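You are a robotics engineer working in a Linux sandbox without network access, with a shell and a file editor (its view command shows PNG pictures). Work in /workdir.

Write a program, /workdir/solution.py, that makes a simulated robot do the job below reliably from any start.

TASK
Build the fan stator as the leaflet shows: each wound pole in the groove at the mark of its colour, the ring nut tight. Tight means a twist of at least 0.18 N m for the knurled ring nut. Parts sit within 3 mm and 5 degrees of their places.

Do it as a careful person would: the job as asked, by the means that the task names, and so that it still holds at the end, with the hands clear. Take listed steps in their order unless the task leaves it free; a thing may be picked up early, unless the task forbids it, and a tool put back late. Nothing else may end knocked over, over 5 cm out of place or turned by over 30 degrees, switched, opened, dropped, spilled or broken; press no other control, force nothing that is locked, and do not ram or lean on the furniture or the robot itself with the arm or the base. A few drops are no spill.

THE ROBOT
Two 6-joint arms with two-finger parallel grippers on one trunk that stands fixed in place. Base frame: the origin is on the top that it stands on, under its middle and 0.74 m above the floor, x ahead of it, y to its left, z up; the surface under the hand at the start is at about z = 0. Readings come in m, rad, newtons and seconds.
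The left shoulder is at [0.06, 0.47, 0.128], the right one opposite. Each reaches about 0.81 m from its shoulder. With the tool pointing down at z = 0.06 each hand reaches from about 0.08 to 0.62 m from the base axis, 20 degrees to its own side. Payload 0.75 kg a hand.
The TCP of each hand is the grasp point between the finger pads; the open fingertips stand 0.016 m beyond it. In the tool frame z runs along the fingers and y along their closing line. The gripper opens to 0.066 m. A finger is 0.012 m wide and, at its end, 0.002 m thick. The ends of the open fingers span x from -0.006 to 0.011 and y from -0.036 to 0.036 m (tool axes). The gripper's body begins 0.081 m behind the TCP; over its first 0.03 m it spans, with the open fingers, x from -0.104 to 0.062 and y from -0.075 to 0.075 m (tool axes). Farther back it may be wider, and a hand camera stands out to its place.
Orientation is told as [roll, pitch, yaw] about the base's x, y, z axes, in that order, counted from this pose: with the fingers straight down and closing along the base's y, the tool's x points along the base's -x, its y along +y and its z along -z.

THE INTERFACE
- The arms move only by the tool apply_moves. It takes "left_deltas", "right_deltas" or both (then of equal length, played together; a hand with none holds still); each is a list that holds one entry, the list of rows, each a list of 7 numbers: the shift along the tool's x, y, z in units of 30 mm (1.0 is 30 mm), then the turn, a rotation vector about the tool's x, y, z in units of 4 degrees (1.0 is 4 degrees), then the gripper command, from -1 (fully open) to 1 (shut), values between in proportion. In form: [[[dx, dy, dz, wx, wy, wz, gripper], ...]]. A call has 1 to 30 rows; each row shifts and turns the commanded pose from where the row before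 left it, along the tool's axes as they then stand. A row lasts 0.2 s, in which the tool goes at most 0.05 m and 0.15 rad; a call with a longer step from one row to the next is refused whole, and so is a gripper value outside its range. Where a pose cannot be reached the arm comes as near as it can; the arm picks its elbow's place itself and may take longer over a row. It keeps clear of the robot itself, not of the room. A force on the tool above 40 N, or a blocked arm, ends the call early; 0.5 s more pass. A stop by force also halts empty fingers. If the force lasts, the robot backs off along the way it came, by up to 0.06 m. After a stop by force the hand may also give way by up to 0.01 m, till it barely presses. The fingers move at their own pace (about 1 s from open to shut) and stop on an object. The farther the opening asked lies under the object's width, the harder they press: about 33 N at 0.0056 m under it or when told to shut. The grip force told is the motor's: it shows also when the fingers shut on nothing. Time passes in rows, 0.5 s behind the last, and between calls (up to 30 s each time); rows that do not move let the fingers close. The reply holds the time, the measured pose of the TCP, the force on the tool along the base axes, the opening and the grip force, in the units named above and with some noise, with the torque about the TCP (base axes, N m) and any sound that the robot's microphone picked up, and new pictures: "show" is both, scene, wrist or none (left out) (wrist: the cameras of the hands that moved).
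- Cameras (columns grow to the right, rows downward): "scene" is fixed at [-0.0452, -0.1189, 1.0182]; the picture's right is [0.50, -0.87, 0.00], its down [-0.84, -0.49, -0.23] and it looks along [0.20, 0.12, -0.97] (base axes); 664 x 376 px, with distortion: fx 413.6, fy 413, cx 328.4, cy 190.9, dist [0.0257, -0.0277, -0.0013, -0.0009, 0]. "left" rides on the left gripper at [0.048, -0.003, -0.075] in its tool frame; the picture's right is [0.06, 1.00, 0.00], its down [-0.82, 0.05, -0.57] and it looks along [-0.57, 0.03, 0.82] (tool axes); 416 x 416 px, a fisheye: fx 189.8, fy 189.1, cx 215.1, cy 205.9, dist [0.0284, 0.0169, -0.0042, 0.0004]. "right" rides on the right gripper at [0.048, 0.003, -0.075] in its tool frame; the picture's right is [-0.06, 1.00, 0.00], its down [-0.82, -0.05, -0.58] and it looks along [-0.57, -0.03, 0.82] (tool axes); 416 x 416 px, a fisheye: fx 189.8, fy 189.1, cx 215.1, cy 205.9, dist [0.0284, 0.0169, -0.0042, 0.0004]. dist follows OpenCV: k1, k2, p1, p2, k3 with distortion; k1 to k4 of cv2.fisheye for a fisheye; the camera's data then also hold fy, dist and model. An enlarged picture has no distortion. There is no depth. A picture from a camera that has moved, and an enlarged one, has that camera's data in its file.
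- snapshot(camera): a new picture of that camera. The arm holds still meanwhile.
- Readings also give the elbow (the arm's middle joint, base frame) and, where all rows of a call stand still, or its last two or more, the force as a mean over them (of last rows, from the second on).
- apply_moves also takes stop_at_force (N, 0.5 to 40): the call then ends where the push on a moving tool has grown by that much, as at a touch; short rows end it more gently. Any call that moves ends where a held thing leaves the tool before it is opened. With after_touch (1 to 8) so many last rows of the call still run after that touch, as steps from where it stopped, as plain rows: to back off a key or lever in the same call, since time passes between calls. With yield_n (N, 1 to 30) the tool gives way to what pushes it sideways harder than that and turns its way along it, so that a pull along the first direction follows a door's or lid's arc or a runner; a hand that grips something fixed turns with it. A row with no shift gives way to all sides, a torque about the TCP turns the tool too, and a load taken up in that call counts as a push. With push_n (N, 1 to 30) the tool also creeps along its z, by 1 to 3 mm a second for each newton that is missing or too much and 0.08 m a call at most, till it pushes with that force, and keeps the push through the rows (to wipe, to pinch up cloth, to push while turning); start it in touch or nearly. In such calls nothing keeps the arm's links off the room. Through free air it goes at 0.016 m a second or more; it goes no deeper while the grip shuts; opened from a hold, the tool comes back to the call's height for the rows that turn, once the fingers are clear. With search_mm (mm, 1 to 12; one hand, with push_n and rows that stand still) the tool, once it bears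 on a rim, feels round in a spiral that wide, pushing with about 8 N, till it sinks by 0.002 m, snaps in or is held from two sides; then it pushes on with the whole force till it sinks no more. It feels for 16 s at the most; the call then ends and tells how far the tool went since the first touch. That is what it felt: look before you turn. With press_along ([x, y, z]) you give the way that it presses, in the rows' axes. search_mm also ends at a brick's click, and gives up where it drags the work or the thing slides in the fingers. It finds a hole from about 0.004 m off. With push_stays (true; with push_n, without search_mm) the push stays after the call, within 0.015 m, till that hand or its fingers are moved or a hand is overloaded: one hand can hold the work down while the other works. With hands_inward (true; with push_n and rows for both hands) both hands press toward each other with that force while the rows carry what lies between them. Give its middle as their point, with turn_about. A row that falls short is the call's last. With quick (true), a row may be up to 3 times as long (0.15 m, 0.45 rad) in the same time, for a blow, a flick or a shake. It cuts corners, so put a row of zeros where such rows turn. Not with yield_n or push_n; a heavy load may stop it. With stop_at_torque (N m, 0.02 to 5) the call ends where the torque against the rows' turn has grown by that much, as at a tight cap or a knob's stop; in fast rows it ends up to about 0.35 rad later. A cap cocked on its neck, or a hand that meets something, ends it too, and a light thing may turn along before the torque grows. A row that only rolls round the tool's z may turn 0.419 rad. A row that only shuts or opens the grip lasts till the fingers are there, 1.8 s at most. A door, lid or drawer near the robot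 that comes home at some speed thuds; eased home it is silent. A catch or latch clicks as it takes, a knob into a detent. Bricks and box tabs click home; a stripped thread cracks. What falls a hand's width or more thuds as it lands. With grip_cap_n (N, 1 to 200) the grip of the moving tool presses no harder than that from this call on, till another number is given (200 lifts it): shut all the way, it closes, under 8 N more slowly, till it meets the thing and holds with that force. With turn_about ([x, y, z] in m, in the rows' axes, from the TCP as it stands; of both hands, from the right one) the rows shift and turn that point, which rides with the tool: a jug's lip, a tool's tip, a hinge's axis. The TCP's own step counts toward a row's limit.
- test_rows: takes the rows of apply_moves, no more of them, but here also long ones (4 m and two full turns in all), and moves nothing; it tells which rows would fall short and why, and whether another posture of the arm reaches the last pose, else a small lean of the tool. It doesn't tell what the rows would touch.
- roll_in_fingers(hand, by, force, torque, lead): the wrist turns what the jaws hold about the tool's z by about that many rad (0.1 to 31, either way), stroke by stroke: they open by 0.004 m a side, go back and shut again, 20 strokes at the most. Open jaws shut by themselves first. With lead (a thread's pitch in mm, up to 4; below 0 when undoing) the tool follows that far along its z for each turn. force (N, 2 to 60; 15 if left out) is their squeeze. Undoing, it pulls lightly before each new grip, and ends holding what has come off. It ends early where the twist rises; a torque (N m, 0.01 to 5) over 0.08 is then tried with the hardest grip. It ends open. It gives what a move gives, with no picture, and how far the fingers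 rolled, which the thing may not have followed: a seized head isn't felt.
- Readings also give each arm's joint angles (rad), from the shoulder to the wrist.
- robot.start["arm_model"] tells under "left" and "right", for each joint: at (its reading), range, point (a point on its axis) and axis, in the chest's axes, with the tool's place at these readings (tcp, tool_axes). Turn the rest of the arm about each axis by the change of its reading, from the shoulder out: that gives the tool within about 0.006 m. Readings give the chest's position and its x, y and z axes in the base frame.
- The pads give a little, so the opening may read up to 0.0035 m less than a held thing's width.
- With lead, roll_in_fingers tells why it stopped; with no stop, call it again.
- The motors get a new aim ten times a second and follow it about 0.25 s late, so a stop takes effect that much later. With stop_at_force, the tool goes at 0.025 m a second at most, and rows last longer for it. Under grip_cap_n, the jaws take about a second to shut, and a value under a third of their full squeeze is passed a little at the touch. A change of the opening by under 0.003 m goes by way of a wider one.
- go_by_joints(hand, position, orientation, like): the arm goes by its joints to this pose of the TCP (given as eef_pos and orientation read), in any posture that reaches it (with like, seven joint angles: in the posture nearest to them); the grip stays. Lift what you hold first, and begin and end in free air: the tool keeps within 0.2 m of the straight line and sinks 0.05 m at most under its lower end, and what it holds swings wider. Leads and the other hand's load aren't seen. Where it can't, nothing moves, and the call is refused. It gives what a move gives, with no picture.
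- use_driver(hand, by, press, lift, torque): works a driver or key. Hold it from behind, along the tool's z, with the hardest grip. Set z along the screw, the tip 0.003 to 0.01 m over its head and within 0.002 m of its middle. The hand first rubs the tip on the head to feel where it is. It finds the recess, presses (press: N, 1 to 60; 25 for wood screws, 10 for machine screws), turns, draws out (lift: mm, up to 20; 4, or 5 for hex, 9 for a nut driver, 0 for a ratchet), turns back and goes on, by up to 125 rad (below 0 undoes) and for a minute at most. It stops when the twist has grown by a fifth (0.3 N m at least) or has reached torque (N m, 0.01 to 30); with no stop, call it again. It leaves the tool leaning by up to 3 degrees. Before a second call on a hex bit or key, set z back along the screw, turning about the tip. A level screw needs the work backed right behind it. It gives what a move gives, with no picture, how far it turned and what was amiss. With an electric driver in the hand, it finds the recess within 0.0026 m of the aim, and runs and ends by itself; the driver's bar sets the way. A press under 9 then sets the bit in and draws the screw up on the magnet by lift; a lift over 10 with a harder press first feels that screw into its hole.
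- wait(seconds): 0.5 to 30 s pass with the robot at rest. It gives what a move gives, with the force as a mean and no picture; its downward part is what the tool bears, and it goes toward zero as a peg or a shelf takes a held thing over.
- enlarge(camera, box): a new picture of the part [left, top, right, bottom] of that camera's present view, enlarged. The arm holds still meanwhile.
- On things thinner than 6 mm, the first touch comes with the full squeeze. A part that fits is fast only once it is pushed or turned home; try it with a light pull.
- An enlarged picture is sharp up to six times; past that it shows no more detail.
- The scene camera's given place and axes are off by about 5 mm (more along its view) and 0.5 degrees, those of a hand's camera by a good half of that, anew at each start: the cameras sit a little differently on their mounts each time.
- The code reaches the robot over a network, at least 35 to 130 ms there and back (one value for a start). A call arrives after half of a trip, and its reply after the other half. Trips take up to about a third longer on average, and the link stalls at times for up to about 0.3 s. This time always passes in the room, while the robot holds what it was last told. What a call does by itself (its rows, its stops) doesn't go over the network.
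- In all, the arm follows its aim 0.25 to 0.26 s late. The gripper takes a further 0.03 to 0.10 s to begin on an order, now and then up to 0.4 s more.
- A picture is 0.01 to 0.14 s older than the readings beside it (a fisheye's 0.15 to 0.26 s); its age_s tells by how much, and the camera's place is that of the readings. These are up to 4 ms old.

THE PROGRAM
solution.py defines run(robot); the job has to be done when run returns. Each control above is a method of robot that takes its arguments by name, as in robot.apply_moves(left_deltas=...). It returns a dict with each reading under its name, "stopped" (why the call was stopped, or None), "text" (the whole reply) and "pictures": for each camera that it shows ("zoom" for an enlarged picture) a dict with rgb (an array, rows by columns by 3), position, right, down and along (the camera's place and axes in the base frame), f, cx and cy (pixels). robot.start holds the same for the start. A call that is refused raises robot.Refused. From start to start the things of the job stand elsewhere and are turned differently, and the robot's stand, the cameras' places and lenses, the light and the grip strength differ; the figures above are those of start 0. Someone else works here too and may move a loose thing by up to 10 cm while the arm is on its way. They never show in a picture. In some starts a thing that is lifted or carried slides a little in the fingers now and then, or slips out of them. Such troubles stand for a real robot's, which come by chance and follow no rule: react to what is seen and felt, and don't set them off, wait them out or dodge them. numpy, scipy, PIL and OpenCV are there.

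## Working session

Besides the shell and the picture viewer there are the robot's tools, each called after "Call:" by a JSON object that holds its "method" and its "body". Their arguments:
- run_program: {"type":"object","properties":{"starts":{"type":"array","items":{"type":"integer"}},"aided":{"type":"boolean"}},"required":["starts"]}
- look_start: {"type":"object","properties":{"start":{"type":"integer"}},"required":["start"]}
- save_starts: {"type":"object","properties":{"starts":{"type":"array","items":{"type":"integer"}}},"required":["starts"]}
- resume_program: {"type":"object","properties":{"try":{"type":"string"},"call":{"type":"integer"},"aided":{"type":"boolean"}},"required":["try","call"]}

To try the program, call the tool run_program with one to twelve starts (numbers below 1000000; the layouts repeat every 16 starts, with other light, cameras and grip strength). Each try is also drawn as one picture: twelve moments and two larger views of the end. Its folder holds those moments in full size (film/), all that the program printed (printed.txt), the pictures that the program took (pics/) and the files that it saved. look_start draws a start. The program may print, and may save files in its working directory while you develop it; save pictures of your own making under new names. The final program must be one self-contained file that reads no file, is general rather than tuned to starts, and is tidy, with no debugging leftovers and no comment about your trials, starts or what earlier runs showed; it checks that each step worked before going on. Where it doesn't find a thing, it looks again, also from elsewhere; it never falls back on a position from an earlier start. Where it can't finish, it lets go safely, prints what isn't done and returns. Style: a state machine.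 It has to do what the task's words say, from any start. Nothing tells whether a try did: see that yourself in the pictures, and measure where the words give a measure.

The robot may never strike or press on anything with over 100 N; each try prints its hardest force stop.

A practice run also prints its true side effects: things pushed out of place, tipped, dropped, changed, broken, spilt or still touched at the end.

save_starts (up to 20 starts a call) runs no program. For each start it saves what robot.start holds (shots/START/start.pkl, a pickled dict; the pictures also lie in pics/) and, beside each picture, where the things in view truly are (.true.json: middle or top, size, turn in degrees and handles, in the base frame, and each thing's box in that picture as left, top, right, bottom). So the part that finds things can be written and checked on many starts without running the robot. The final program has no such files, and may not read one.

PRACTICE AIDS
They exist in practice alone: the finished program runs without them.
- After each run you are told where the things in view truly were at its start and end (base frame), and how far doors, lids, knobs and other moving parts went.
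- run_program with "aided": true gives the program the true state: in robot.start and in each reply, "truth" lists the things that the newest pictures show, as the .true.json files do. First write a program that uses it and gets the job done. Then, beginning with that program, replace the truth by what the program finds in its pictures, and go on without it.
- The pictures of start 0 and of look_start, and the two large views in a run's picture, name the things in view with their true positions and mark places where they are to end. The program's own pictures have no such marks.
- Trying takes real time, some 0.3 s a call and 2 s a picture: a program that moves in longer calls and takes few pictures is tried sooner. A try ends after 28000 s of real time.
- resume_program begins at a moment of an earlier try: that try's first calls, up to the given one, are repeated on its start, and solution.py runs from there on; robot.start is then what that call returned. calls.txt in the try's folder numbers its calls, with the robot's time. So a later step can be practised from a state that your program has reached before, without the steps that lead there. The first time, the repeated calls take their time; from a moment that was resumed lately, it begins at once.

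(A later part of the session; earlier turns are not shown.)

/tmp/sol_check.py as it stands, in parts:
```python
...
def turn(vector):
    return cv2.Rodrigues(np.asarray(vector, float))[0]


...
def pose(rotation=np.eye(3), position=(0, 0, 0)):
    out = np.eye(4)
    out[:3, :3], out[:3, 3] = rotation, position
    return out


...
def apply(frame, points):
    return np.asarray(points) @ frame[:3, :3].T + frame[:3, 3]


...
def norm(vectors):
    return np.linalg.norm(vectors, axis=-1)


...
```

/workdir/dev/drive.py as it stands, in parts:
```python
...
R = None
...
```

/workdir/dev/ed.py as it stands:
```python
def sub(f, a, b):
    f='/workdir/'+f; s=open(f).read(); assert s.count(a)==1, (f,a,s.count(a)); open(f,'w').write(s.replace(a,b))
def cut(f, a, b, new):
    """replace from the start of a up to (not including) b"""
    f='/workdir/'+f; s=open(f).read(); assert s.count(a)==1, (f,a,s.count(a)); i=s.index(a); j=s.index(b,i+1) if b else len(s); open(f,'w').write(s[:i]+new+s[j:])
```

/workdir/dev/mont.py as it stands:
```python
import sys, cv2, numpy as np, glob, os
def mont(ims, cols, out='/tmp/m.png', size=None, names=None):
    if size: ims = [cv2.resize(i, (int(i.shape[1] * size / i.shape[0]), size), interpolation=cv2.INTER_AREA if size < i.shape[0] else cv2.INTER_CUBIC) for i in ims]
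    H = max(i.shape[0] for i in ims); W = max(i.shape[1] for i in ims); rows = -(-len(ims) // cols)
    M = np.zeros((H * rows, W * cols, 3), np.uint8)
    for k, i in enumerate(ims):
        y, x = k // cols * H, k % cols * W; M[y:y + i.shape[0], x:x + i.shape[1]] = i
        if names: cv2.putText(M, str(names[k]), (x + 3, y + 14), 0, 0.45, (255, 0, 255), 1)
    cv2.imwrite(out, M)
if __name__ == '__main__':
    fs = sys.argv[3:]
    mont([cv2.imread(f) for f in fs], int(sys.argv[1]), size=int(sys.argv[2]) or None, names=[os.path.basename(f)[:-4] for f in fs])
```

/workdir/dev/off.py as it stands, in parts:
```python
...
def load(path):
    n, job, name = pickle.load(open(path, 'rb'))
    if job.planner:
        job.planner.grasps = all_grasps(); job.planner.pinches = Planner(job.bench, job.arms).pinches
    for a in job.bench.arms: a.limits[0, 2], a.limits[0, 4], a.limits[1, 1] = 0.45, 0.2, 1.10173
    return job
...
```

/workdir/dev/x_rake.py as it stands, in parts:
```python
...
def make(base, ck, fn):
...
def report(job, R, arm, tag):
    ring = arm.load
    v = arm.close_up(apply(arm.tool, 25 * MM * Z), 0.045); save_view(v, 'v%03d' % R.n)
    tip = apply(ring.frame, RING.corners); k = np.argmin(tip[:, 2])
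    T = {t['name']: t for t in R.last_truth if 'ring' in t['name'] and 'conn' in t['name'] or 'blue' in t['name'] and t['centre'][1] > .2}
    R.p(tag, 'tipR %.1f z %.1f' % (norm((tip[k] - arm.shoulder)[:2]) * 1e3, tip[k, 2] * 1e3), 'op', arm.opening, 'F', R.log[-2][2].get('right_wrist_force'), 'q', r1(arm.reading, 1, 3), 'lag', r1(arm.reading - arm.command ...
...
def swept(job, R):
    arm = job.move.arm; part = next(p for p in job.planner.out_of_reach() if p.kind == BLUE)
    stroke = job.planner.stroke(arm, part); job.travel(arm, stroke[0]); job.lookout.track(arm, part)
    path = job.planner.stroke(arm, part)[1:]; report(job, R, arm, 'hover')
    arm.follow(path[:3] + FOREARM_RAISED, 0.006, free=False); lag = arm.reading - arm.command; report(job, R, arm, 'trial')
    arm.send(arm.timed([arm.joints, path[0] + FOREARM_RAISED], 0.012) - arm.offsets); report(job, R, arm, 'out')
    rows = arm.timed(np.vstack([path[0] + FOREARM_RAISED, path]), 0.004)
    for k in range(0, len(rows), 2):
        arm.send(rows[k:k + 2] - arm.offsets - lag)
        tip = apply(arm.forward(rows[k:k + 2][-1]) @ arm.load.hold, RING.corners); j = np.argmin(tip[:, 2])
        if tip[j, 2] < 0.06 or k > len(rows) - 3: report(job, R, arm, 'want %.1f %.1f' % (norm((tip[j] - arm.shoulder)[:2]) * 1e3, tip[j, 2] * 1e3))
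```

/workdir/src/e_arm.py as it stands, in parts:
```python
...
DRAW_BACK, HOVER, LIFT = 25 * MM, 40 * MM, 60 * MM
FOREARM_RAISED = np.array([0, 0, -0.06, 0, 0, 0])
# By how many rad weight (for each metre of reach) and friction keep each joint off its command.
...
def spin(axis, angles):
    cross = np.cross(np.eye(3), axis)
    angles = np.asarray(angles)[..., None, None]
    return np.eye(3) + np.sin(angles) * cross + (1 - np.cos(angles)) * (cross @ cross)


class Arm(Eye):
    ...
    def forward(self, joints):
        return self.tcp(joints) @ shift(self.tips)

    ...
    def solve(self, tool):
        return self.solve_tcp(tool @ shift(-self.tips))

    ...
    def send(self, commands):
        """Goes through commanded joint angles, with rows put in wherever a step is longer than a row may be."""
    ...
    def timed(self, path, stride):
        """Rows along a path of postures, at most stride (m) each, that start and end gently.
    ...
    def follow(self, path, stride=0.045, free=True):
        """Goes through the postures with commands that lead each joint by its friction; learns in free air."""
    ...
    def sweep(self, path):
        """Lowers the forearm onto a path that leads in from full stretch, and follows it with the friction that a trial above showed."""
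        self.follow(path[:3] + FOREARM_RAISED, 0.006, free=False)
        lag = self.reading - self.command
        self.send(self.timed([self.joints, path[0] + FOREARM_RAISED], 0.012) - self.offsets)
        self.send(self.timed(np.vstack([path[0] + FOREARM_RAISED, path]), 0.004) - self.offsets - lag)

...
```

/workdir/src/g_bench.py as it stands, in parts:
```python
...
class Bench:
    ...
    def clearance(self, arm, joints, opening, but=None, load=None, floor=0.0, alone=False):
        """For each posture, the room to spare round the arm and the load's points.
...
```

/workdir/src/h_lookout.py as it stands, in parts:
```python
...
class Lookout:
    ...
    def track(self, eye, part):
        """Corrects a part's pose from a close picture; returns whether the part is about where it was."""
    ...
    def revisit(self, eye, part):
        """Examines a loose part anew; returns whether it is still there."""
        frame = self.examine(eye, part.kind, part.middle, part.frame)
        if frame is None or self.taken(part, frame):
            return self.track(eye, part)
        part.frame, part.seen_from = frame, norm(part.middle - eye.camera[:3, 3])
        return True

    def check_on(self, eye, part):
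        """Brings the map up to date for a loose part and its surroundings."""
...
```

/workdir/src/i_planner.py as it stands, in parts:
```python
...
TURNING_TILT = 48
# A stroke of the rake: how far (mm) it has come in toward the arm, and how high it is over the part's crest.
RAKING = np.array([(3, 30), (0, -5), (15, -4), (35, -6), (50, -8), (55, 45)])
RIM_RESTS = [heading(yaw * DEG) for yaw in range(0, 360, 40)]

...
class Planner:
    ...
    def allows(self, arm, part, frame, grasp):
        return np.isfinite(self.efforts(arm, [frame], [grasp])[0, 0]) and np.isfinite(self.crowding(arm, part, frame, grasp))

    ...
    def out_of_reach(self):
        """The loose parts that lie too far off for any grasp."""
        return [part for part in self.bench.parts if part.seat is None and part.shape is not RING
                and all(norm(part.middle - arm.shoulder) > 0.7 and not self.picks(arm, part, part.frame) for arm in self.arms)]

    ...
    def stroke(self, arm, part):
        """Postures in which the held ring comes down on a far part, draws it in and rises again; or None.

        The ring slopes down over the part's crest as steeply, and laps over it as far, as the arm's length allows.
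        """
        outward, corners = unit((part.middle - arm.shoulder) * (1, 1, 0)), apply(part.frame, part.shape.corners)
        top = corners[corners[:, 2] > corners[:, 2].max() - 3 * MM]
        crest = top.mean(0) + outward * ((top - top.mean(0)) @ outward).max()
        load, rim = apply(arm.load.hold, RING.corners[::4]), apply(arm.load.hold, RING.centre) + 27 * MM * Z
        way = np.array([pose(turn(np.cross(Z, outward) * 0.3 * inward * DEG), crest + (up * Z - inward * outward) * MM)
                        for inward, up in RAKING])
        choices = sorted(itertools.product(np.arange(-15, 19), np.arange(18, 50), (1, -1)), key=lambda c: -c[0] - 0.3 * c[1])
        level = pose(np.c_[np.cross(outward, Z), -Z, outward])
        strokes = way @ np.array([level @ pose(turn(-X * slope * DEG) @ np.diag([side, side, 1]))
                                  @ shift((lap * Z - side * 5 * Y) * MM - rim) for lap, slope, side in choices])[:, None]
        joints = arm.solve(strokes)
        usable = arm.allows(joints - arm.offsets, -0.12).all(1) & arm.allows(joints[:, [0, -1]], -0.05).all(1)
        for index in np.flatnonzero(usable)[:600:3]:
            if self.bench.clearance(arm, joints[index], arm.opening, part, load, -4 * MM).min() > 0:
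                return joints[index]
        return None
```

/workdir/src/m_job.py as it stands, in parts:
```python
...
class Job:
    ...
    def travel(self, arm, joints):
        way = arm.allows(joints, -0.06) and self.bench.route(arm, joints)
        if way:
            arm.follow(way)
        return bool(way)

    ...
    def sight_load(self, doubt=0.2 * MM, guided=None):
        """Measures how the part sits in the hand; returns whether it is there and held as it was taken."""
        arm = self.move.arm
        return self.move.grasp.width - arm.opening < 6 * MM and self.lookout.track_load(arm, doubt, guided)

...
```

```bash
cd /workdir; cat runs/054_start30/log.txt | cut -c1-260; python dev/mont.py 5 300 runs/054_start30/v*.png
```

```text
[313 t447]   STROKE blue pole slope 18 tip R 0.845 z 0.042 top R 0.840..0.854 z 0.045 [1.178 1.212 0.526 0.055 0.147 -1.627]
[315 t454]   track blue pole True 0.35 [377.0 314.5 23.3] up [0.01 0.00 1.00] true-err [4 -3 0] tilt 0
[315 t454]   STROKE blue pole slope 18 tip R 0.846 z 0.043 top R 0.840..0.854 z 0.046 [1.179 1.220 0.508 0.051 0.157 -1.624]
[316 t454] hover tipR 842.3 z 86.3 op 0.0088 F None q [1.177 1.129 0.538 0.065 0.218 -1.612] lag [2 2 17 5 2 -4] [('blue', [0.373, 0.318, 0.023], 0), ('conn', [0.37, 0.288, 0.099], 18)]
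[319 t466] trial tipR 821.5 z 63.8 op 0.0088 F [3.9, 8.7, -1.5] q [1.175 1.058 0.651 0.043 0.305 -1.597] lag [-2 61 7 3 -6 -6] [('blue', [0.373, 0.318, 0.023], 0), ('conn', [0.365, 0.27, 0.08], 26)]
[321 t471] out tipR 849.4 z 56.9 op 0.0088 F [-4.1, -5.7, 1.3] q [1.174 1.220 0.483 0.090 0.150 -1.646] lag [-4 -1 34 18 2 -21] [('blue', [0.373, 0.318, 0.023], 0), ('conn', [0.374, 0.294, 0.069], 17)]
[325 t474] want 848.4 51.4 tipR 849.3 z 59.3 op 0.0088 F [2.8, 2.8, -2.1] q [1.175 1.214 0.485 0.063 0.152 -1.618] lag [-5 55 -0 -6 -2 1] [('blue', [0.373, 0.318, 0.023], 0), ('conn', [0.375, 0.294, 0.071], 17)]
[327 t475] want 846.3 42.7 tipR 847.1 z 50.2 op 0.0088 F [0.6, 2.5, -2.5] q [1.175 1.216 0.493 0.106 0.166 -1.660] lag [-5 56 -8 36 12 -41] [('blue', [0.373, 0.318, 0.023], 0), ('conn', [0.372, 0.293, 0.063], 18)]
[329 t476] want 845.4 42.8 tipR 846.0 z 45.4 op 0.0088 F [4.9, 8.4, -1.9] q [1.176 1.215 0.506 0.094 0.161 -1.644] lag [-4 62 -4 25 4 -26] [('blue', [0.373, 0.318, 0.023], 0), ('conn', [0.372, 0.292, 0.058], 18)]
[331 t477] want 844.4 43.0 tipR 844.9 z 45.5 op 0.0088 F [5.1, 8.3, -1.4] q [1.175 1.205 0.523 0.106 0.157 -1.657] lag [-5 60 3 39 -4 -40] [('blue', [0.373, 0.318, 0.023], 0), ('conn', [0.372, 0.291, 0.058], 19)]
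[333 t478] want 843.4 43.1 tipR 843.8 z 45.7 op 0.0088 F [1.2, 1.3, -1.2] q [1.177 1.199 0.527 0.070 0.168 -1.626] lag [-4 61 -1 4 3 -10] [('blue', [0.373, 0.318, 0.023], 0), ('conn', [0.371, 0.29, 0.059], 19)]
[335 t480] want 842.4 43.2 tipR 843.4 z 45.7 op 0.0088 F [1.6, 3.6, -1.9] q [1.177 1.198 0.526 0.052 0.175 -1.608] lag [-3 66 -12 -13 6 8] [('blue', [0.373, 0.318, 0.023], 0), ('conn', [0.371, 0.29, 0.059], 19)]
[337 t481] want 841.4 43.3 tipR 842.9 z 45.5 op 0.0088 F [3.3, 7.2, -1.6] q [1.176 1.195 0.528 0.060 0.180 -1.613] lag [-4 71 -19 -5 7 1] [('blue', [0.373, 0.318, 0.023], 0), ('conn', [0.371, 0.289, 0.059], 19)]
[339 t482] want 840.3 43.4 tipR 841.8 z 45.1 op 0.0088 F [4.7, 8.4, -2.7] q [1.177 1.187 0.542 0.062 0.179 -1.613] lag [-3 70 -14 -2 2 0] [('blue', [0.373, 0.318, 0.023], 0), ('conn', [0.37, 0.288, 0.058], 20)]
[341 t483] want 839.2 43.6 tipR 838.7 z 42.0 op 0.0088 F [3.7, 7.3, -2.8] q [1.177 1.170 0.574 0.064 0.177 -1.616] lag [-3 61 9 2 -3 -3] [('blue', [0.373, 0.318, 0.023], 0), ('conn', [0.369, 0.286, 0.056], 21)]
[343 t484] want 838.1 43.7 tipR 837.3 z 41.9 op 0.0088 F [3.4, 5.1, -2.8] q [1.177 1.163 0.583 0.052 0.185 -1.605] lag [-3 60 8 -10 1 7] [('blue', [0.373, 0.318, 0.023], 0), ('conn', [0.369, 0.284, 0.056], 21)]
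[345 t485] want 836.9 43.8 tipR 836.7 z 42.4 op 0.0088 F [4.6, 8.3, -2.1] q [1.178 1.158 0.587 0.040 0.188 -1.595] lag [-3 63 4 -20 0 15] [('blue', [0.373, 0.318, 0.023], 0), ('conn', [0.369, 0.284, 0.056], 21)]
[347 t486] want 835.7 43.9 tipR 835.0 z 40.3 op 0.0088 F [1.0, 3.0, -1.5] q [1.177 1.153 0.594 0.087 0.199 -1.643] lag [-3 65 1 28 7 -33] [('blue', [0.373, 0.318, 0.023], 0), ('conn', [0.367, 0.283, 0.055], 22)]
[349 t487] want 834.5 44.0 tipR 835.3 z 42.9 op 0.0088 F [4.5, 8.5, -3.4] q [1.177 1.151 0.593 0.100 0.200 -1.654] lag [-3 70 -9 41 4 -45] [('blue', [0.373, 0.318, 0.023], 0), ('conn', [0.366, 0.284, 0.057], 22)]
[351 t488] want 833.3 44.2 tipR 834.5 z 44.7 op 0.0088 F [3.6, 6.2, -2.5] q [1.177 1.143 0.601 0.066 0.202 -1.616] lag [-3 69 -11 8 3 -8] [('blue', [0.373, 0.318, 0.023], 0), ('conn', [0.368, 0.282, 0.059], 22)]
[353 t489] want 832.0 44.3 tipR 832.9 z 43.3 op 0.0088 F [3.8, 8.0, -2.6] q [1.178 1.136 0.611 0.059 0.207 -1.608] lag [-3 70 -9 2 4 -1] [('blue', [0.373, 0.318, 0.023], 0), ('conn', [0.367, 0.281, 0.058], 23)]
[355 t490] want 830.6 44.2 tipR 830.0 z 42.1 op 0.0088 F [2.8, 6.7, -2.6] q [1.177 1.121 0.637 0.072 0.208 -1.619] lag [-3 62 8 16 -3 -13] [('blue', [0.373, 0.318, 0.023], 0), ('conn', [0.365, 0.278, 0.057], 23)]
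[357 t492] want 829.0 44.1 tipR 827.9 z 40.8 op 0.0088 F [2.8, 3.7, -2.5] q [1.178 1.113 0.647 0.059 0.219 -1.613] lag [-3 61 10 4 -1 -8] [('blue', [0.373, 0.318, 0.023], 0), ('conn', [0.365, 0.277, 0.056], 24)]
[359 t493] want 827.3 44.0 tipR 827.2 z 46.9 op 0.0088 F [3.8, 8.6, -2.0] q [1.178 1.100 0.653 0.059 0.227 -1.612] lag [-2 55 8 6 -3 -8] [('blue', [0.373, 0.318, 0.023], 0), ('conn', [0.365, 0.276, 0.062], 24)]
[361 t494] want 825.7 43.8 tipR 825.5 z 44.4 op 0.0088 F [3.4, 6.9, -2.4] q [1.177 1.096 0.662 0.075 0.232 -1.625] lag [-3 59 10 23 -6 -22] [('blue', [0.373, 0.318, 0.023], 0), ('conn', [0.363, 0.275, 0.059], 25)]
[363 t495] want 823.9 43.7 tipR 823.1 z 40.9 op 0.0088 F [2.1, 3.3, -1.5] q [1.177 1.093 0.664 0.072 0.252 -1.629] lag [-3 63 5 21 4 -28] [('blue', [0.373, 0.318, 0.023], 0), ('conn', [0.363, 0.273, 0.057], 26)]
[365 t496] want 822.2 43.6 tipR 822.0 z 42.1 op 0.0088 F [2.6, 6.2, -2.3] q [1.177 1.087 0.666 0.079 0.261 -1.636] lag [-3 65 -1 29 4 -36] [('blue', [0.373, 0.318, 0.023], 0), ('conn', [0.362, 0.272, 0.058], 26)]
[367 t497] want 820.4 43.5 tipR 820.6 z 43.6 op 0.0088 F [2.1, 6.6, -2.9] q [1.177 1.079 0.671 0.053 0.272 -1.608] lag [-4 64 -4 5 6 -9] [('blue', [0.373, 0.318, 0.023], 0), ('conn', [0.363, 0.27, 0.06], 26)]
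[369 t498] want 818.5 43.4 tipR 819.5 z 43.9 op 0.0088 F [3.8, 9.2, -2.4] q [1.177 1.075 0.673 0.052 0.281 -1.606] lag [-4 68 -10 4 6 -9] [('blue', [0.373, 0.318, 0.023], 0), ('conn', [0.363, 0.269, 0.06], 27)]
[371 t499] want 816.6 43.3 tipR 816.4 z 42.8 op 0.0088 F [5.0, 8.8, -1.7] q [1.177 1.060 0.697 0.052 0.281 -1.606] lag [-3 61 7 6 -4 -10] [('blue', [0.373, 0.318, 0.023], 0), ('conn', [0.362, 0.267, 0.059], 27)]
[373 t500] want 814.7 43.2 tipR 814.5 z 43.3 op 0.0088 F [2.2, 6.6, -2.1] q [1.177 1.051 0.708 0.061 0.287 -1.615] lag [-4 59 10 16 -7 -19] [('blue', [0.373, 0.318, 0.023], 0), ('conn', [0.36, 0.265, 0.059], 28)]
[375 t501] want 812.7 43.1 tipR 811.7 z 43.7 op 0.0088 F [2.9, 8.3, -1.7] q [1.177 1.039 0.722 0.065 0.297 -1.616] lag [-3 54 16 22 -7 -22] [('blue', [0.373, 0.318, 0.023], 0), ('conn', [0.359, 0.263, 0.061], 28)]
[377 t502] want 810.4 42.9 tipR 810.4 z 42.4 op 0.0088 F [3.4, 6.9, -1.6] q [1.177 1.038 0.722 0.070 0.308 -1.623] lag [-4 61 10 28 -10 -30] [('blue', [0.373, 0.318, 0.023], 0), ('conn', [0.358, 0.262, 0.06], 29)]
[379 t504] want 807.9 42.6 tipR 807.5 z 43.1 op 0.0088 F [3.2, 8.5, -1.0] q [1.176 1.028 0.725 0.072 0.331 -1.630] lag [-4 59 8 31 -3 -38] [('blue', [0.373, 0.318, 0.023], 0), ('conn', [0.357, 0.26, 0.061], 30)]
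[381 t505] want 805.2 42.3 tipR 803.5 z 39.7 op 0.0088 F [-0.1, 2.2, -2.7] q [1.176 1.021 0.734 0.056 0.352 -1.613] lag [-4 59 11 16 2 -22] [('blue', [0.373, 0.318, 0.023], 0), ('conn', [0.357, 0.256, 0.058], 31)]
[383 t506] want 802.5 42.1 tipR 801.3 z 39.6 op 0.0088 F [1.8, 3.2, -2.2] q [1.176 1.016 0.733 0.056 0.372 -1.614] lag [-4 62 5 17 5 -24] [('blue', [0.373, 0.318, 0.023], 0), ('conn', [0.356, 0.254, 0.058], 32)]
[385 t507] want 799.8 41.8 tipR 800.5 z 44.1 op 0.0088 F [2.9, 8.3, -1.3] q [1.176 1.006 0.738 0.061 0.377 -1.615] lag [-4 60 4 23 -6 -26] [('blue', [0.373, 0.318, 0.023], 0), ('conn', [0.356, 0.254, 0.062], 32)]
[387 t508] want 797.2 42.4 tipR 797.5 z 44.4 op 0.0088 F [3.1, 8.7, -1.2] q [1.175 0.996 0.746 0.065 0.394 -1.619] lag [-5 58 9 28 -8 -31] [('blue', [0.373, 0.318, 0.023], 0), ('conn', [0.354, 0.251, 0.063], 33)]
[389 t509] want 797.0 50.2 tipR 794.9 z 48.9 op 0.0088 F [0.6, 1.4, -2.5] q [1.175 0.983 0.749 0.056 0.413 -1.609] lag [-5 51 29 20 -15 -22] [('blue', [0.373, 0.318, 0.023], 0), ('conn', [0.354, 0.248, 0.067], 34)]
[391 t510] want 796.5 58.0 tipR 794.7 z 53.4 op 0.0088 F [1.6, 2.2, -2.2] q [1.175 0.983 0.728 0.052 0.442 -1.607] lag [-5 58 23 17 -12 -21] [('blue', [0.373, 0.318, 0.023], 0), ('conn', [0.354, 0.249, 0.073], 34)]
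[397 t515] want 792.3 94.8 tipR 791.1 z 90.4 op 0.0088 F [1.3, 1.7, -1.8] q [1.175 0.955 0.644 0.039 0.574 -1.592] lag [-5 62 14 8 -5 -10] [('blue', [0.373, 0.318, 0.023], 0), ('conn', [0.354, 0.245, 0.11], 35)]
```

```bash
cd /workdir; cat >> dev/x_rake.py <<'X'
def ladder(paths):
    def f(job, R):
        arm = job.move.arm; part = next(p for p in job.planner.out_of_reach() if p.kind == BLUE)
        for path in paths:
            lib.RAKING = np.array(path)
            stroke = job.planner.stroke(arm, part); job.travel(arm, stroke[0]); job.lookout.revisit(arm, part); job.lookout.track(arm, part)
            stroke = job.planner.stroke(arm, part); before = part.middle; R.p(path)
            arm.sweep(stroke[1:]); job.lookout.check_on(arm, part); job.sight_load(); report(job, R, arm, 'after')
            if norm(part.middle - before) > 8 * MM: break
    return f
X
cat > solution.py <<'X'
import sys; sys.path.insert(0, '/workdir/dev')
import x_rake
run = x_rake.make('051_start30', 313, x_rake.ladder([[(3, 30), (0, -d), (10, -d + 3), (22, -5), (35, -6), (50, -8), (55, 45)] for d in (9, 13, 17, 21)]))
X
sed -i 's/self.follow(path\[:3\] + FOREARM_RAISED/self.follow(path[:-2] + FOREARM_RAISED/' src/e_arm.py; cat dev/lib.py
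```

```text
import glob, pickle, sys, os, time
for _f in sorted(glob.glob('/workdir/src/[a-y]_*.py')):
    exec(compile(open(_f).read(), _f, 'exec'))
sys.path.insert(0, '/workdir/dev')
from mont import mont
np.set_printoptions(suppress=True, linewidth=200, precision=2)
def overlay(fit, frame, k=1.5, im=None, col=(255, 255, 0), crop=False):
    if im is None: im = cv2.resize((255 * (fit.view.rgb.clip(0, 255) / 255) ** 0.8).astype(np.uint8)[:, :, ::-1], None, fx=k, fy=k, interpolation=cv2.INTER_CUBIC)
    U = fit.edges(frame)[1]
    for u in U:
        x, y = np.round((u + .5) * k - .5).astype(int); im[y:y + 1 + (k > 1.4), x:x + 1 + (k > 1.4)] = col
    if crop and len(U):
        c = ((U.min(0) + U.max(0)) / 2 * k); r = (U.max(0) - U.min(0)).max() * k / 2 + 12
        im = cv2.getRectSubPix(im, (int(2 * r), int(2 * r)), tuple(np.round(c) + .5 * (1 - int(2 * r) % 2)))
    return im
```

Call:
{"method": "resume_program", "body": {"try": "051_start30", "call": 313, "aided": true}}

```text
start 30: the program ran to its end; ended at 570 s after 39 calls; force stops 0; side effects: poles ring is still touched; picture: runs/055_start30/film.png
truly, at the start (base frame, m): red wound pole middle [0.242, 0.151, 0.031], turned -75.0 degrees; yellow wound pole middle [0.081, 0.319, 0.023], turned -37.0 degrees; blue wound pole middle [0.086, -0.277, 0.019], turned 87.0 degrees; red wound pole middle [0.158, 0.107, 0.031], turned -140.0 degrees; yellow wound pole middle [0.196, -0.3, 0.031], turned 98.0 degrees; blue wound pole middle [0.373, 0.318, 0.023], turned -12.0 degrees; red wound pole middle [0.064, -0.167, 0.023], turned 31.0 degrees; yellow wound pole middle [0.262, 0.067, 0.031], turned 75.0 degrees; blue wound pole middle [0.03, 0.182, 0.023], turned -118.0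 degrees; connection ring middle [0.245, -0.229, 0.013], turned -74.0 degrees; knurled ring nut middle [0.257, -0.303, 0.015], turned 82.0 degrees; varnish tin middle [0.59, 0.47, 0.06], turned -78.0 degrees; flux tin middle [0.54, -0.64, 0.018], turned -78.0 degrees; grease tin middle [0.61, -0.56, 0.03], turned -78.0 degrees; ring board middle [0.22, -0.275, 0.004], turned -90.0 degrees; pole board middle [0.239, 0.155, 0.004], turned -99.0 degrees
truly, at the end (base frame, m): red wound pole middle [0.24, -0.094, 0.041], turned -60.0 degrees; yellow wound pole middle [0.08, 0.265, 0.023], turned -35.0 degrees; blue wound pole middle [0.086, -0.277, 0.019], turned 87.0 degrees; red wound pole middle [0.181, -0.06, 0.041], turned -180.0 degrees; yellow wound pole middle [0.257, -0.073, 0.041], turned -19.0 degrees; blue wound pole middle [0.374, 0.321, 0.023], turned -10.0 degrees; red wound pole middle [0.24, -0.026, 0.041], turned 60.0 degrees; yellow wound pole middle [0.19, -0.085, 0.041], turned -140.0 degrees; blue wound pole middle [0.03, 0.182, 0.023], turned -118.0 degrees; connection ring middle [0.355, 0.241, 0.113], turned -110.0 degrees; pole board middle [0.239, 0.155, 0.004], turned -99.0 degrees; stator leaflet middle [0.485, -0.041, 0.133], turned -87.0 degrees; stator hub stand middle [0.22, -0.06, 0.034], turned -90.0 degrees; varnish tin middle [0.59, 0.47, 0.06], turned -78.0 degrees
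```

```bash
cd /workdir; cat runs/055_start30/log.txt | cut -c1-260
```

```text
[313 t447]   STROKE blue pole slope 18 tip R 0.845 z 0.038 top R 0.840..0.854 z 0.045 [1.178 1.219 0.526 0.057 0.140 -1.630]
[315 t455]   examine right blue pole OK 1.00 [377 315 23] ('up', [0.01 -0.00 1.00], 'low', [0.0]) true-err [4 -3 -0] tilt 0 cpu 0.9
[316 t455]   track blue pole True 0.37 [377.0 314.8 24.1] up [0.01 0.00 1.00] true-err [4 -3 1] tilt 0
[316 t455]   STROKE blue pole slope 18 tip R 0.846 z 0.040 top R 0.841..0.854 z 0.047 [1.179 1.217 0.523 0.056 0.145 -1.628]
[316 t455] [(3, 30), (0, -9), (10, -6), (22, -5), (35, -6), (50, -8), (55, 45)]
[323 t491]   examine right blue pole OK 0.98 [377 315 23] ('up', [0.01 -0.00 1.00], 'low', [-0.0]) true-err [4 -3 -0] tilt 0 cpu 0.9
[325 t491]   load connection ring True [0.57 0.82 0.46] [357.0 241.3 110.9] up [-0.39 0.43 0.82] true-err [3 -3 -1] tilt 35 hold [-13.9 14.0 5.0] [0.67 -0.75 0.00] 
[326 t491] after tipR 789.8 z 91.2 op 0.0088 F None q [1.175 0.950 0.646 0.036 0.583 -1.590] lag [-5 63 9 11 4 -18] [('blue', [0.373, 0.318, 0.023], 0), ('conn', [0.354, 0.244, 0.112], 35)]
[326 t491]   STROKE blue pole slope 19 tip R 0.845 z 0.035 top R 0.842..0.855 z 0.046 [1.178 1.219 0.519 0.053 0.165 -1.626]
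[328 t494]   examine right blue pole OK 0.99 [377 316 23] ('up', [0.01 0.00 1.00], 'low', [-0.2]) true-err [4 -2 -0] tilt 0 cpu 1.0
[329 t494]   track blue pole True 0.37 [377.4 315.0 23.0] up [0.01 0.01 1.00] true-err [4 -3 0] tilt 0
[329 t494]   STROKE blue pole slope 20 tip R 0.843 z 0.036 top R 0.841..0.855 z 0.046 [1.177 1.213 0.514 0.046 0.193 -1.619]
[329 t494] [(3, 30), (0, -13), (10, -10), (22, -5), (35, -6), (50, -8), (55, 45)]
[336 t529]   examine right blue pole OK 0.96 [377 316 23] ('up', [0.01 -0.00 1.00], 'low', [-0.3]) true-err [4 -3 -0] tilt 0 cpu 1.0
[338 t529]   load connection ring True [0.86 0.83 0.76] [357.3 239.8 115.9] up [-0.41 0.44 0.80] true-err [3 -2 -1] tilt 37 hold [-13.9 14.0 5.0] [0.67 -0.75 0.00] 
[339 t529] after tipR 788.0 z 95.6 op 0.0088 F None q [1.177 0.973 0.566 0.020 0.668 -1.575] lag [-7 55 18 20 -2 -24] [('blue', [0.373, 0.319, 0.023], 0), ('conn', [0.354, 0.242, 0.117], 37)]
[339 t529]   STROKE blue pole slope 20 tip R 0.842 z 0.032 top R 0.842..0.855 z 0.045 [1.178 1.209 0.535 0.049 0.176 -1.622]
[341 t532]   examine right blue pole OK 1.03 [377 316 23] ('up', [0.01 -0.00 1.00], 'low', [-0.0]) true-err [4 -3 -0] tilt 0 cpu 0.9
[342 t532]   track blue pole True 0.42 [377.1 315.3 22.8] up [0.01 -0.01 1.00] true-err [4 -4 -0] tilt 0
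[342 t532]   STROKE blue pole slope 20 tip R 0.843 z 0.032 top R 0.841..0.855 z 0.046 [1.178 1.215 0.524 0.048 0.181 -1.621]
[342 t532] [(3, 30), (0, -17), (10, -14), (22, -5), (35, -6), (50, -8), (55, 45)]
[349 t568]   examine right blue pole OK 0.85 [378 318 23] ('up', [0.01 0.00 1.00], 'low', [0.0]) true-err [4 -3 -0] tilt 0 cpu 1.1
[351 t568]   load connection ring True [0.85 0.94 0.79] [357.9 238.5 111.7] up [-0.41 0.44 0.80] true-err [3 -2 -1] tilt 37 hold [-13.9 14.0 5.0] [0.67 -0.75 0.00] 
[352 t568] after tipR 787.0 z 91.3 op 0.0088 F None q [1.177 0.968 0.589 0.014 0.654 -1.571] lag [-7 57 20 14 -5 -21] [('blue', [0.374, 0.321, 0.023], 0), ('conn', [0.355, 0.241, 0.113], 37)]
[352 t568]   STROKE none blue pole
[352 t568] Traceback (most recent call last):
  File "/workdir/dev/x_rake.py", line 9, in run
    try: fn(job, R)
         ~~^^^^^^^^
  File "/workdir/dev/x_rake.py", line 59, in f
    stroke = job.planner.stroke(arm, part); job.travel(arm, stroke[0]); job.lookout.revisit(arm, part); job.lookout.track(arm, part)
                                                            ~~~~~~^^^
TypeError: 'NoneType' object is not subscriptable
```

```bash
cd /workdir; cat >> dev/x_rake.py <<'X'
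def slow(paths, per=4):
    def f(job, R):
        arm = job.move.arm; part = next(p for p in job.planner.out_of_reach() if p.kind == BLUE)
        for way in paths:
            lib.RAKING = np.array(way); R.p(way); before = part.middle
            stroke = job.planner.stroke(arm, part); job.travel(arm, stroke[0]); job.lookout.revisit(arm, part); job.lookout.track(arm, part)
            path = job.planner.stroke(arm, part)[1:]; R.p('\n' + str(path.round(3).tolist()))
            arm.follow(path[:-2] + FOREARM_RAISED, 0.006, free=False); lag = arm.reading - arm.command
            arm.send(arm.timed([arm.joints, path[0] + FOREARM_RAISED], 0.012) - arm.offsets); report(job, R, arm, 'out')
            rows = arm.timed(np.vstack([path[0] + FOREARM_RAISED, path]), 0.004)
            for k in range(0, len(rows), per):
                arm.send(rows[k:k + per] - arm.offsets - lag)
                tip = apply(arm.forward(rows[k:k + per][-1]) @ arm.load.hold, RING.corners); j = np.argmin(tip[:, 2])
                if tip[j, 2] < 0.06 or k > len(rows) - per - 1: report(job, R, arm, 'want %.1f %.1f' % (norm((tip[j] - arm.shoulder)[:2]) * 1e3, tip[j, 2] * 1e3))
            job.lookout.check_on(arm, part)
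            if norm(part.middle - before) > 8 * MM: break
    return f
X
cat > solution.py <<'X'
import sys; sys.path.insert(0, '/workdir/dev')
import x_rake
run = x_rake.make('051_start30', 313, x_rake.slow([[(3, 30), (0, 0), (5, -15), (15, -14), (33, -6), (50, -8), (55, 45)]]))
X
sed -i 's/0, 0, -0.06, 0, 0, 0/0, 0, -0.07, 0, 0, 0/' src/e_arm.py
```

```text
(no output)
```

Call:
{"method": "resume_program", "body": {"try": "051_start30", "call": 313, "aided": true}}

```text
start 30: the program ran to its end; ended at 501 s after 46 calls; force stops 0; side effects: poles ring is still touched; picture: runs/056_start30/film.png
truly, at the start (base frame, m): red wound pole middle [0.242, 0.151, 0.031], turned -75.0 degrees; yellow wound pole middle [0.081, 0.319, 0.023], turned -37.0 degrees; blue wound pole middle [0.086, -0.277, 0.019], turned 87.0 degrees; red wound pole middle [0.158, 0.107, 0.031], turned -140.0 degrees; yellow wound pole middle [0.196, -0.3, 0.031], turned 98.0 degrees; blue wound pole middle [0.373, 0.318, 0.023], turned -12.0 degrees; red wound pole middle [0.064, -0.167, 0.023], turned 31.0 degrees; yellow wound pole middle [0.262, 0.067, 0.031], turned 75.0 degrees; blue wound pole middle [0.03, 0.182, 0.023], turned -118.0 degrees; connection ring middle [0.245, -0.229, 0.013], turned -74.0 degrees; knurled ring nut middle [0.257, -0.303, 0.015], turned 82.0 degrees; varnish tin middle [0.59, 0.47, 0.06], turned -78.0 degrees; flux tin middle [0.54, -0.64, 0.018], turned -78.0 degrees; grease tin middle [0.61, -0.56, 0.03], turned -78.0 degrees; ring board middle [0.22, -0.275, 0.004], turned -90.0 degrees; pole board middle [0.239, 0.155, 0.004], turned -99.0 degrees
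truly, at the end (base frame, m): red wound pole middle [0.24, -0.094, 0.041], turned -60.0 degrees; yellow wound pole middle [0.08, 0.265, 0.023], turned -35.0 degrees; blue wound pole middle [0.086, -0.277, 0.019], turned 87.0 degrees; red wound pole middle [0.181, -0.06, 0.041], turned -180.0 degrees; yellow wound pole middle [0.257, -0.073, 0.041], turned -19.0 degrees; blue wound pole middle [0.374, 0.32, 0.023], turned -11.0 degrees; red wound pole middle [0.24, -0.026, 0.041], turned 60.0 degrees; yellow wound pole middle [0.19, -0.085, 0.041], turned -140.0 degrees; blue wound pole middle [0.03, 0.182, 0.023], turned -118.0 degrees; connection ring middle [0.353, 0.243, 0.111], turned -110.0 degrees; pole board middle [0.239, 0.155, 0.004], turned -99.0 degrees; stator leaflet middle [0.485, -0.041, 0.133], turned -87.0 degrees; stator hub stand middle [0.22, -0.06, 0.034], turned -90.0 degrees; varnish tin middle [0.59, 0.47, 0.06], turned -78.0 degrees
```

```bash
cd /workdir; cat runs/056_start30/log.txt | cut -c1-460; python dev/mont.py 5 330 runs/056_start30/v*.png
```

```text
[313 t447] [(3, 30), (0, 0), (5, -15), (15, -14), (33, -6), (50, -8), (55, 45)]
[313 t447]   STROKE blue pole slope 18 tip R 0.845 z 0.047 top R 0.840..0.854 z 0.045 [1.178 1.204 0.526 0.052 0.155 -1.624]
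[315 t454]   examine right blue pole OK 1.01 [377 315 23] ('up', [0.01 0.01 1.00], 'low', [0.1]) true-err [4 -3 -0] tilt 0 cpu 1.4
[316 t454]   track blue pole True 0.37 [377.0 314.7 24.2] up [0.00 0.00 1.00] true-err [4 -3 1] tilt 0
[316 t454]   STROKE blue pole slope 18 tip R 0.846 z 0.049 top R 0.841..0.854 z 0.047 [1.179 1.201 0.524 0.051 0.160 -1.623]
[316 t454] 
[[1.179, 1.201, 0.524, 0.051, 0.16, -1.623], [1.179, 1.191, 0.574, 0.055, 0.147, -1.628], [1.178, 1.131, 0.647, 0.043, 0.186, -1.616], [1.178, 1.042, 0.718, 0.026, 0.297, -1.6], [1.178, 0.993, 0.752, 0.019, 0.402, -1.593], [1.178, 0.948, 0.642, 0.013, 0.583, -1.587]]
[320 t471] out tipR 850.5 z 68.0 op 0.0088 F [-3.6, -5.9, 1.1] q [1.174 1.211 0.471 0.090 0.160 -1.649] lag [-4 9 16 18 10 -25] [('blue', [0.373, 0.318, 0.023], 0), ('conn', [0.375, 0.295, 0.08], 16)]
[323 t474] want 846.8 54.4 tipR 847.7 z 62.6 op 0.0088 F [3.5, 5.7, -0.5] q [1.175 1.197 0.503 0.067 0.162 -1.618] lag [-5 58 -10 9 8 -12] [('blue', [0.373, 0.318, 0.023], 0), ('conn', [0.374, 0.293, 0.075], 17)]
[325 t475] want 841.7 37.3 tipR 843.2 z 45.4 op 0.0088 F [4.5, 9.2, -1.0] q [1.176 1.191 0.546 0.087 0.154 -1.639] lag [-4 61 -16 26 10 -29] [('blue', [0.373, 0.318, 0.023], 1), ('conn', [0.371, 0.289, 0.059], 19)]
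[327 t477] want 838.8 34.5 tipR 841.2 z 45.3 op 0.0088 F [4.2, 7.9, 0.2] q [1.177 1.176 0.571 0.076 0.151 -1.632] lag [-3 60 -16 16 2 -24] [('blue', [0.373, 0.317, 0.023], 2), ('conn', [0.37, 0.288, 0.059], 19)]
[329 t478] want 836.5 34.8 tipR 839.0 z 45.5 op 0.0088 F [3.4, 8.8, -0.6] q [1.177 1.163 0.587 0.072 0.160 -1.628] lag [-3 61 -17 15 1 -22] [('blue', [0.373, 0.316, 0.023], 4), ('conn', [0.369, 0.286, 0.059], 20)]
[331 t480] want 834.2 35.2 tipR 835.2 z 45.4 op 0.0088 F [4.7, 8.2, 0.4] q [1.178 1.138 0.625 0.059 0.162 -1.614] lag [-2 51 3 5 -6 -11] [('blue', [0.372, 0.315, 0.024], 9), ('conn', [0.368, 0.283, 0.059], 21)]
[333 t481] want 831.6 35.5 tipR 833.5 z 45.4 op 0.0088 F [3.7, 7.5, 0.7] q [1.178 1.131 0.630 0.050 0.178 -1.607] lag [-2 58 -10 -1 1 -7] [('blue', [0.371, 0.314, 0.024], 11), ('conn', [0.367, 0.281, 0.06], 21)]
[335 t483] want 829.1 36.6 tipR 828.2 z 37.2 op 0.0088 F [3.8, 8.5, -1.7] q [1.178 1.115 0.664 0.070 0.188 -1.622] lag [-2 58 11 22 -5 -25] [('blue', [0.374, 0.32, 0.023], 0), ('conn', [0.365, 0.277, 0.052], 23)]
[337 t484] want 826.3 38.0 tipR 826.3 z 37.4 op 0.0088 F [3.1, 7.2, -1.9] q [1.178 1.109 0.661 0.071 0.215 -1.622] lag [-2 66 -4 26 4 -27] [('blue', [0.374, 0.32, 0.023], 0), ('conn', [0.364, 0.276, 0.053], 24)]
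[339 t486] want 823.5 39.5 tipR 824.1 z 39.1 op 0.0088 F [3.6, 7.5, -2.2] q [1.178 1.096 0.674 0.071 0.225 -1.628] lag [-2 67 -3 28 -4 -37] [('blue', [0.374, 0.32, 0.023], 0), ('conn', [0.363, 0.274, 0.055], 25)]
[341 t487] want 820.5 41.0 tipR 820.7 z 42.1 op 0.0088 F [4.8, 8.6, -1.2] q [1.177 1.076 0.691 0.057 0.244 -1.609] lag [-3 62 2 17 -4 -20] [('blue', [0.374, 0.32, 0.023], 0), ('conn', [0.363, 0.27, 0.058], 26)]
[343 t488] want 817.4 42.5 tipR 817.6 z 41.1 op 0.0088 F [2.8, 6.9, -2.6] q [1.177 1.065 0.702 0.056 0.261 -1.614] lag [-3 67 1 19 -6 -28] [('blue', [0.374, 0.32, 0.023], 0), ('conn', [0.362, 0.268, 0.057], 27)]
[345 t490] want 814.1 44.0 tipR 813.4 z 41.6 op 0.0088 F [1.2, 1.8, -1.7] q [1.176 1.048 0.718 0.073 0.283 -1.625] lag [-3 65 4 39 -3 -42] [('blue', [0.374, 0.32, 0.023], 0), ('conn', [0.36, 0.264, 0.058], 28)]
[347 t492] want 809.6 44.0 tipR 809.9 z 45.7 op 0.0088 F [3.6, 7.1, -1.4] q [1.176 1.029 0.730 0.041 0.306 -1.595] lag [-3 61 5 9 -9 -14] [('blue', [0.374, 0.32, 0.023], 0), ('conn', [0.36, 0.261, 0.063], 29)]
[349 t493] want 804.5 43.6 tipR 803.7 z 42.5 op 0.0088 F [2.1, 4.5, -2.1] q [1.177 1.015 0.739 0.038 0.347 -1.587] lag [-3 63 4 8 -1 -8] [('blue', [0.374, 0.32, 0.023], 0), ('conn', [0.358, 0.256, 0.06], 31)]
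[351 t494] want 799.1 43.2 tipR 800.3 z 45.3 op 0.0088 F [3.2, 8.2, -1.9] q [1.177 1.003 0.739 0.033 0.378 -1.584] lag [-3 66 -6 6 -3 -8] [('blue', [0.374, 0.32, 0.023], 0), ('conn', [0.357, 0.253, 0.063], 32)]
[353 t496] want 796.3 51.7 tipR 794.7 z 49.1 op 0.0088 F [1.1, 3.5, -2.3] q [1.177 0.981 0.753 0.035 0.412 -1.587] lag [-3 58 20 10 -14 -13] [('blue', [0.374, 0.32, 0.023], 0), ('conn', [0.355, 0.248, 0.068], 33)]
[357 t500] want 791.7 96.3 tipR 788.5 z 89.9 op 0.0088 F [-0.6, -0.4, -3.0] q [1.177 0.941 0.671 0.032 0.566 -1.584] lag [-3 56 30 12 -11 -14] [('blue', [0.374, 0.32, 0.023], 0), ('conn', [0.353, 0.243, 0.109], 35)]
[358 t500]   examine right blue pole OK 0.92 [378 317 23] ('up', [0.01 0.01 1.00], 'low', [0.1]) true-err [4 -3 -0] tilt 0 cpu 0.9
```

View /tmp/m.png

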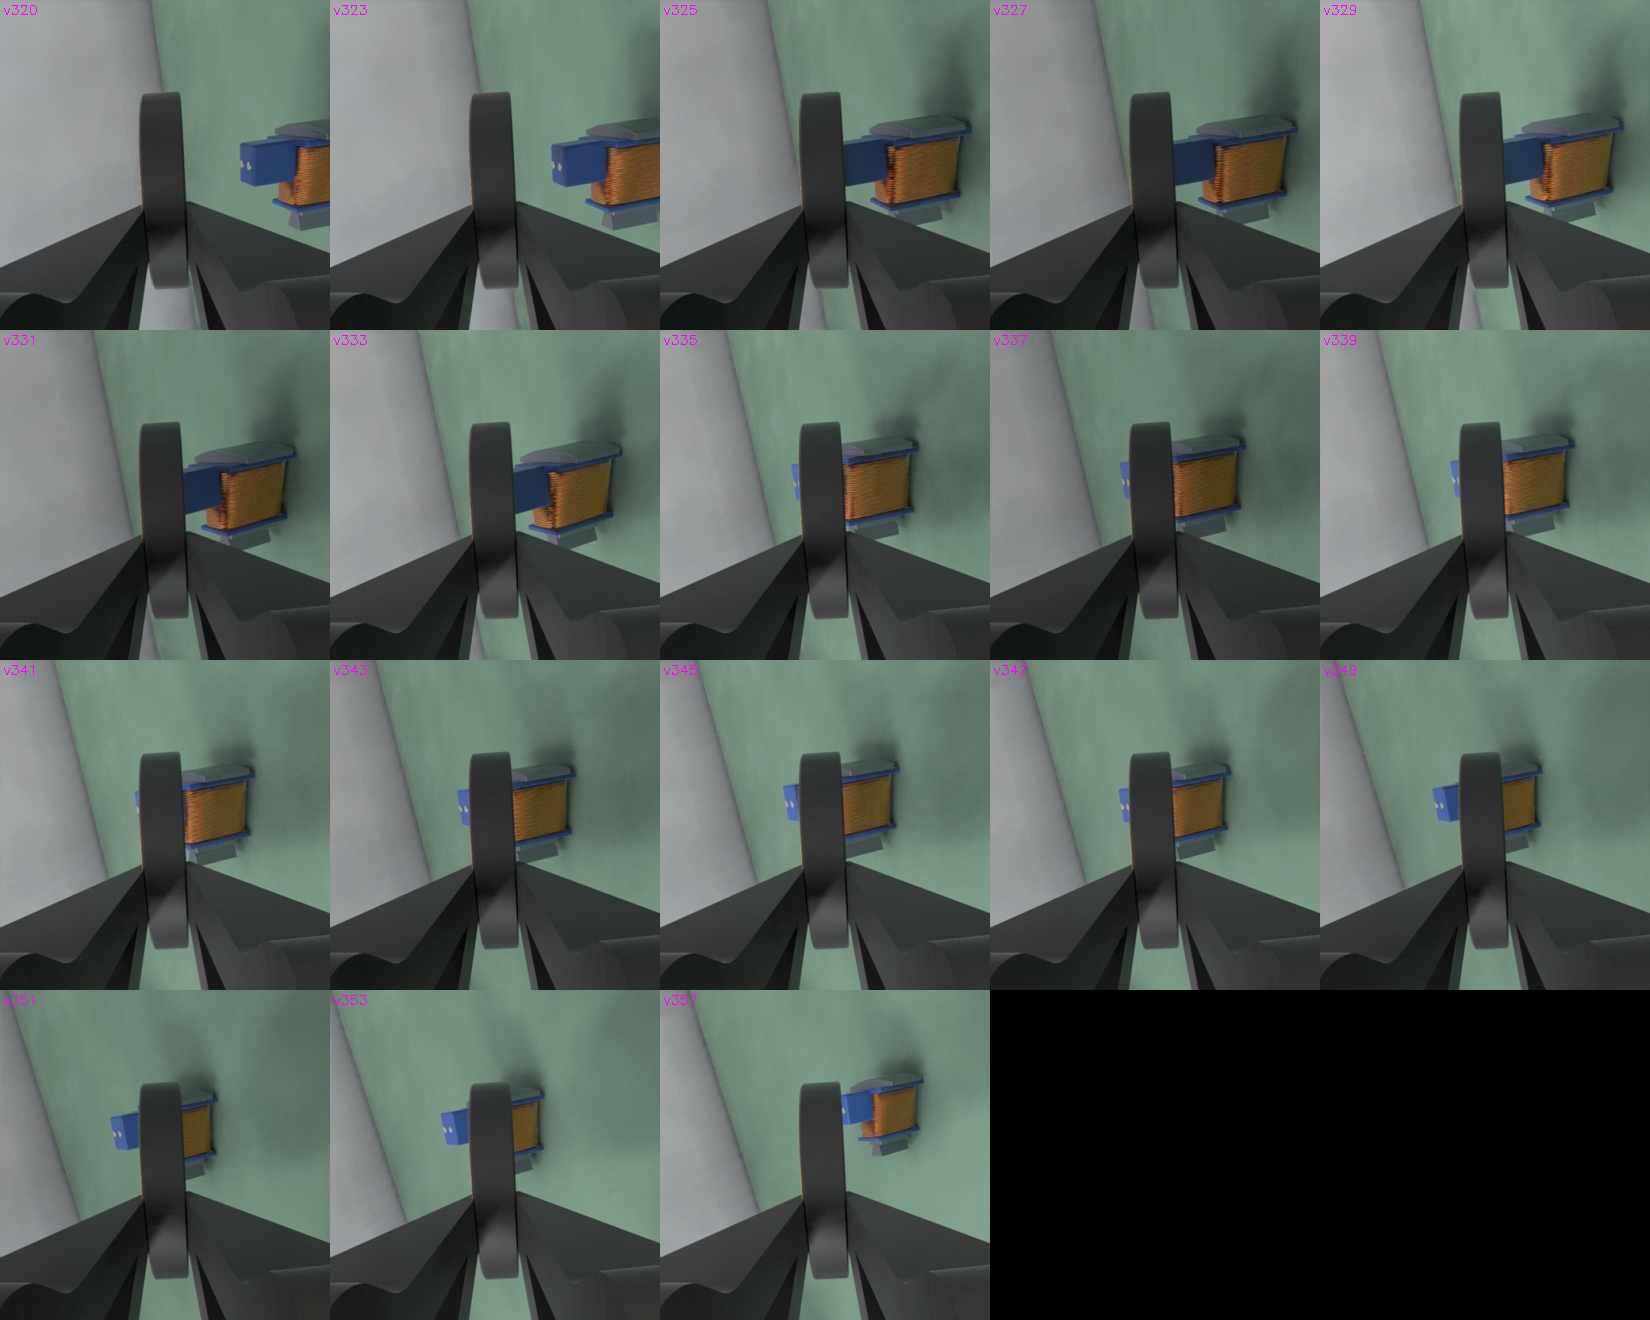

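```bash
cd /workdir; cat > /tmp/e1.py <<'X'
import sys; sys.path.insert(0,'/workdir/dev')
from ed import *
cut('src/i_planner.py', "# A stroke of the rake", "RIM_RESTS", '''# A stroke of the rake: how far (mm) it has come in toward the arm, how high it is over the part's crest,
# and by how many mrad the elbow presses it down. It bears hard at first, and eases off lest a part that tips is squeezed out.
RAKING = np.array([(3, 30, 0), (0, 0, 0), (0, 0, 28), (15, 0, 26), (30, -2, 8), (50, -4, 8), (55, 45, 0)])
''')
cut('src/i_planner.py', "        way = np.array([pose(turn(np.cross(Z, outward)", None, '''        way = np.array([pose(turn(np.cross(Z, outward) * 0.3 * inward * DEG), crest + (up * Z - inward * outward) * MM)
                        for inward, up, _ in RAKING])
        choices = np.array(list(itertools.product(np.arange(-15, 18, 0.5), np.arange(16, 50, 0.5), (1, -1))))
        laps, slopes, sides = choices[np.argsort(-choices @ (1, 0.3, 0))].T
        holds = np.tile(np.eye(4), (len(laps), 1, 1))
        holds[:, :3, :3] = np.c_[np.cross(outward, Z), -Z, outward] @ spin(X, -slopes * DEG) @ spin(Z, np.arccos(sides))
        holds[:, :3, 3] = (holds[:, :3, :3] @ (np.c_[0 * laps, -5 * sides, laps] * MM - rim)[..., None])[..., 0]
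        joints = arm.solve(way @ holds[:, None])
        usable = arm.allows(joints - arm.offsets, -0.12).all(1) & arm.allows(joints[:, [0, -1]], -0.05).all(1)
        joints[..., 2] += RAKING[:, 2] / 1000
        for index in np.flatnonzero(usable)[:2400:11]:
            if self.bench.clearance(arm, joints[index], arm.opening, part, load, -4 * MM).min() > 0:
                return joints[index]
        return None
''')
X
python /tmp/e1.py
cat > solution.py <<'X'
import sys; sys.path.insert(0, '/workdir/dev')
import x_rake
run = x_rake.make('051_start30', 313, x_rake.slow([x_rake.RAKING]))
X
```

```text
(no output)
```

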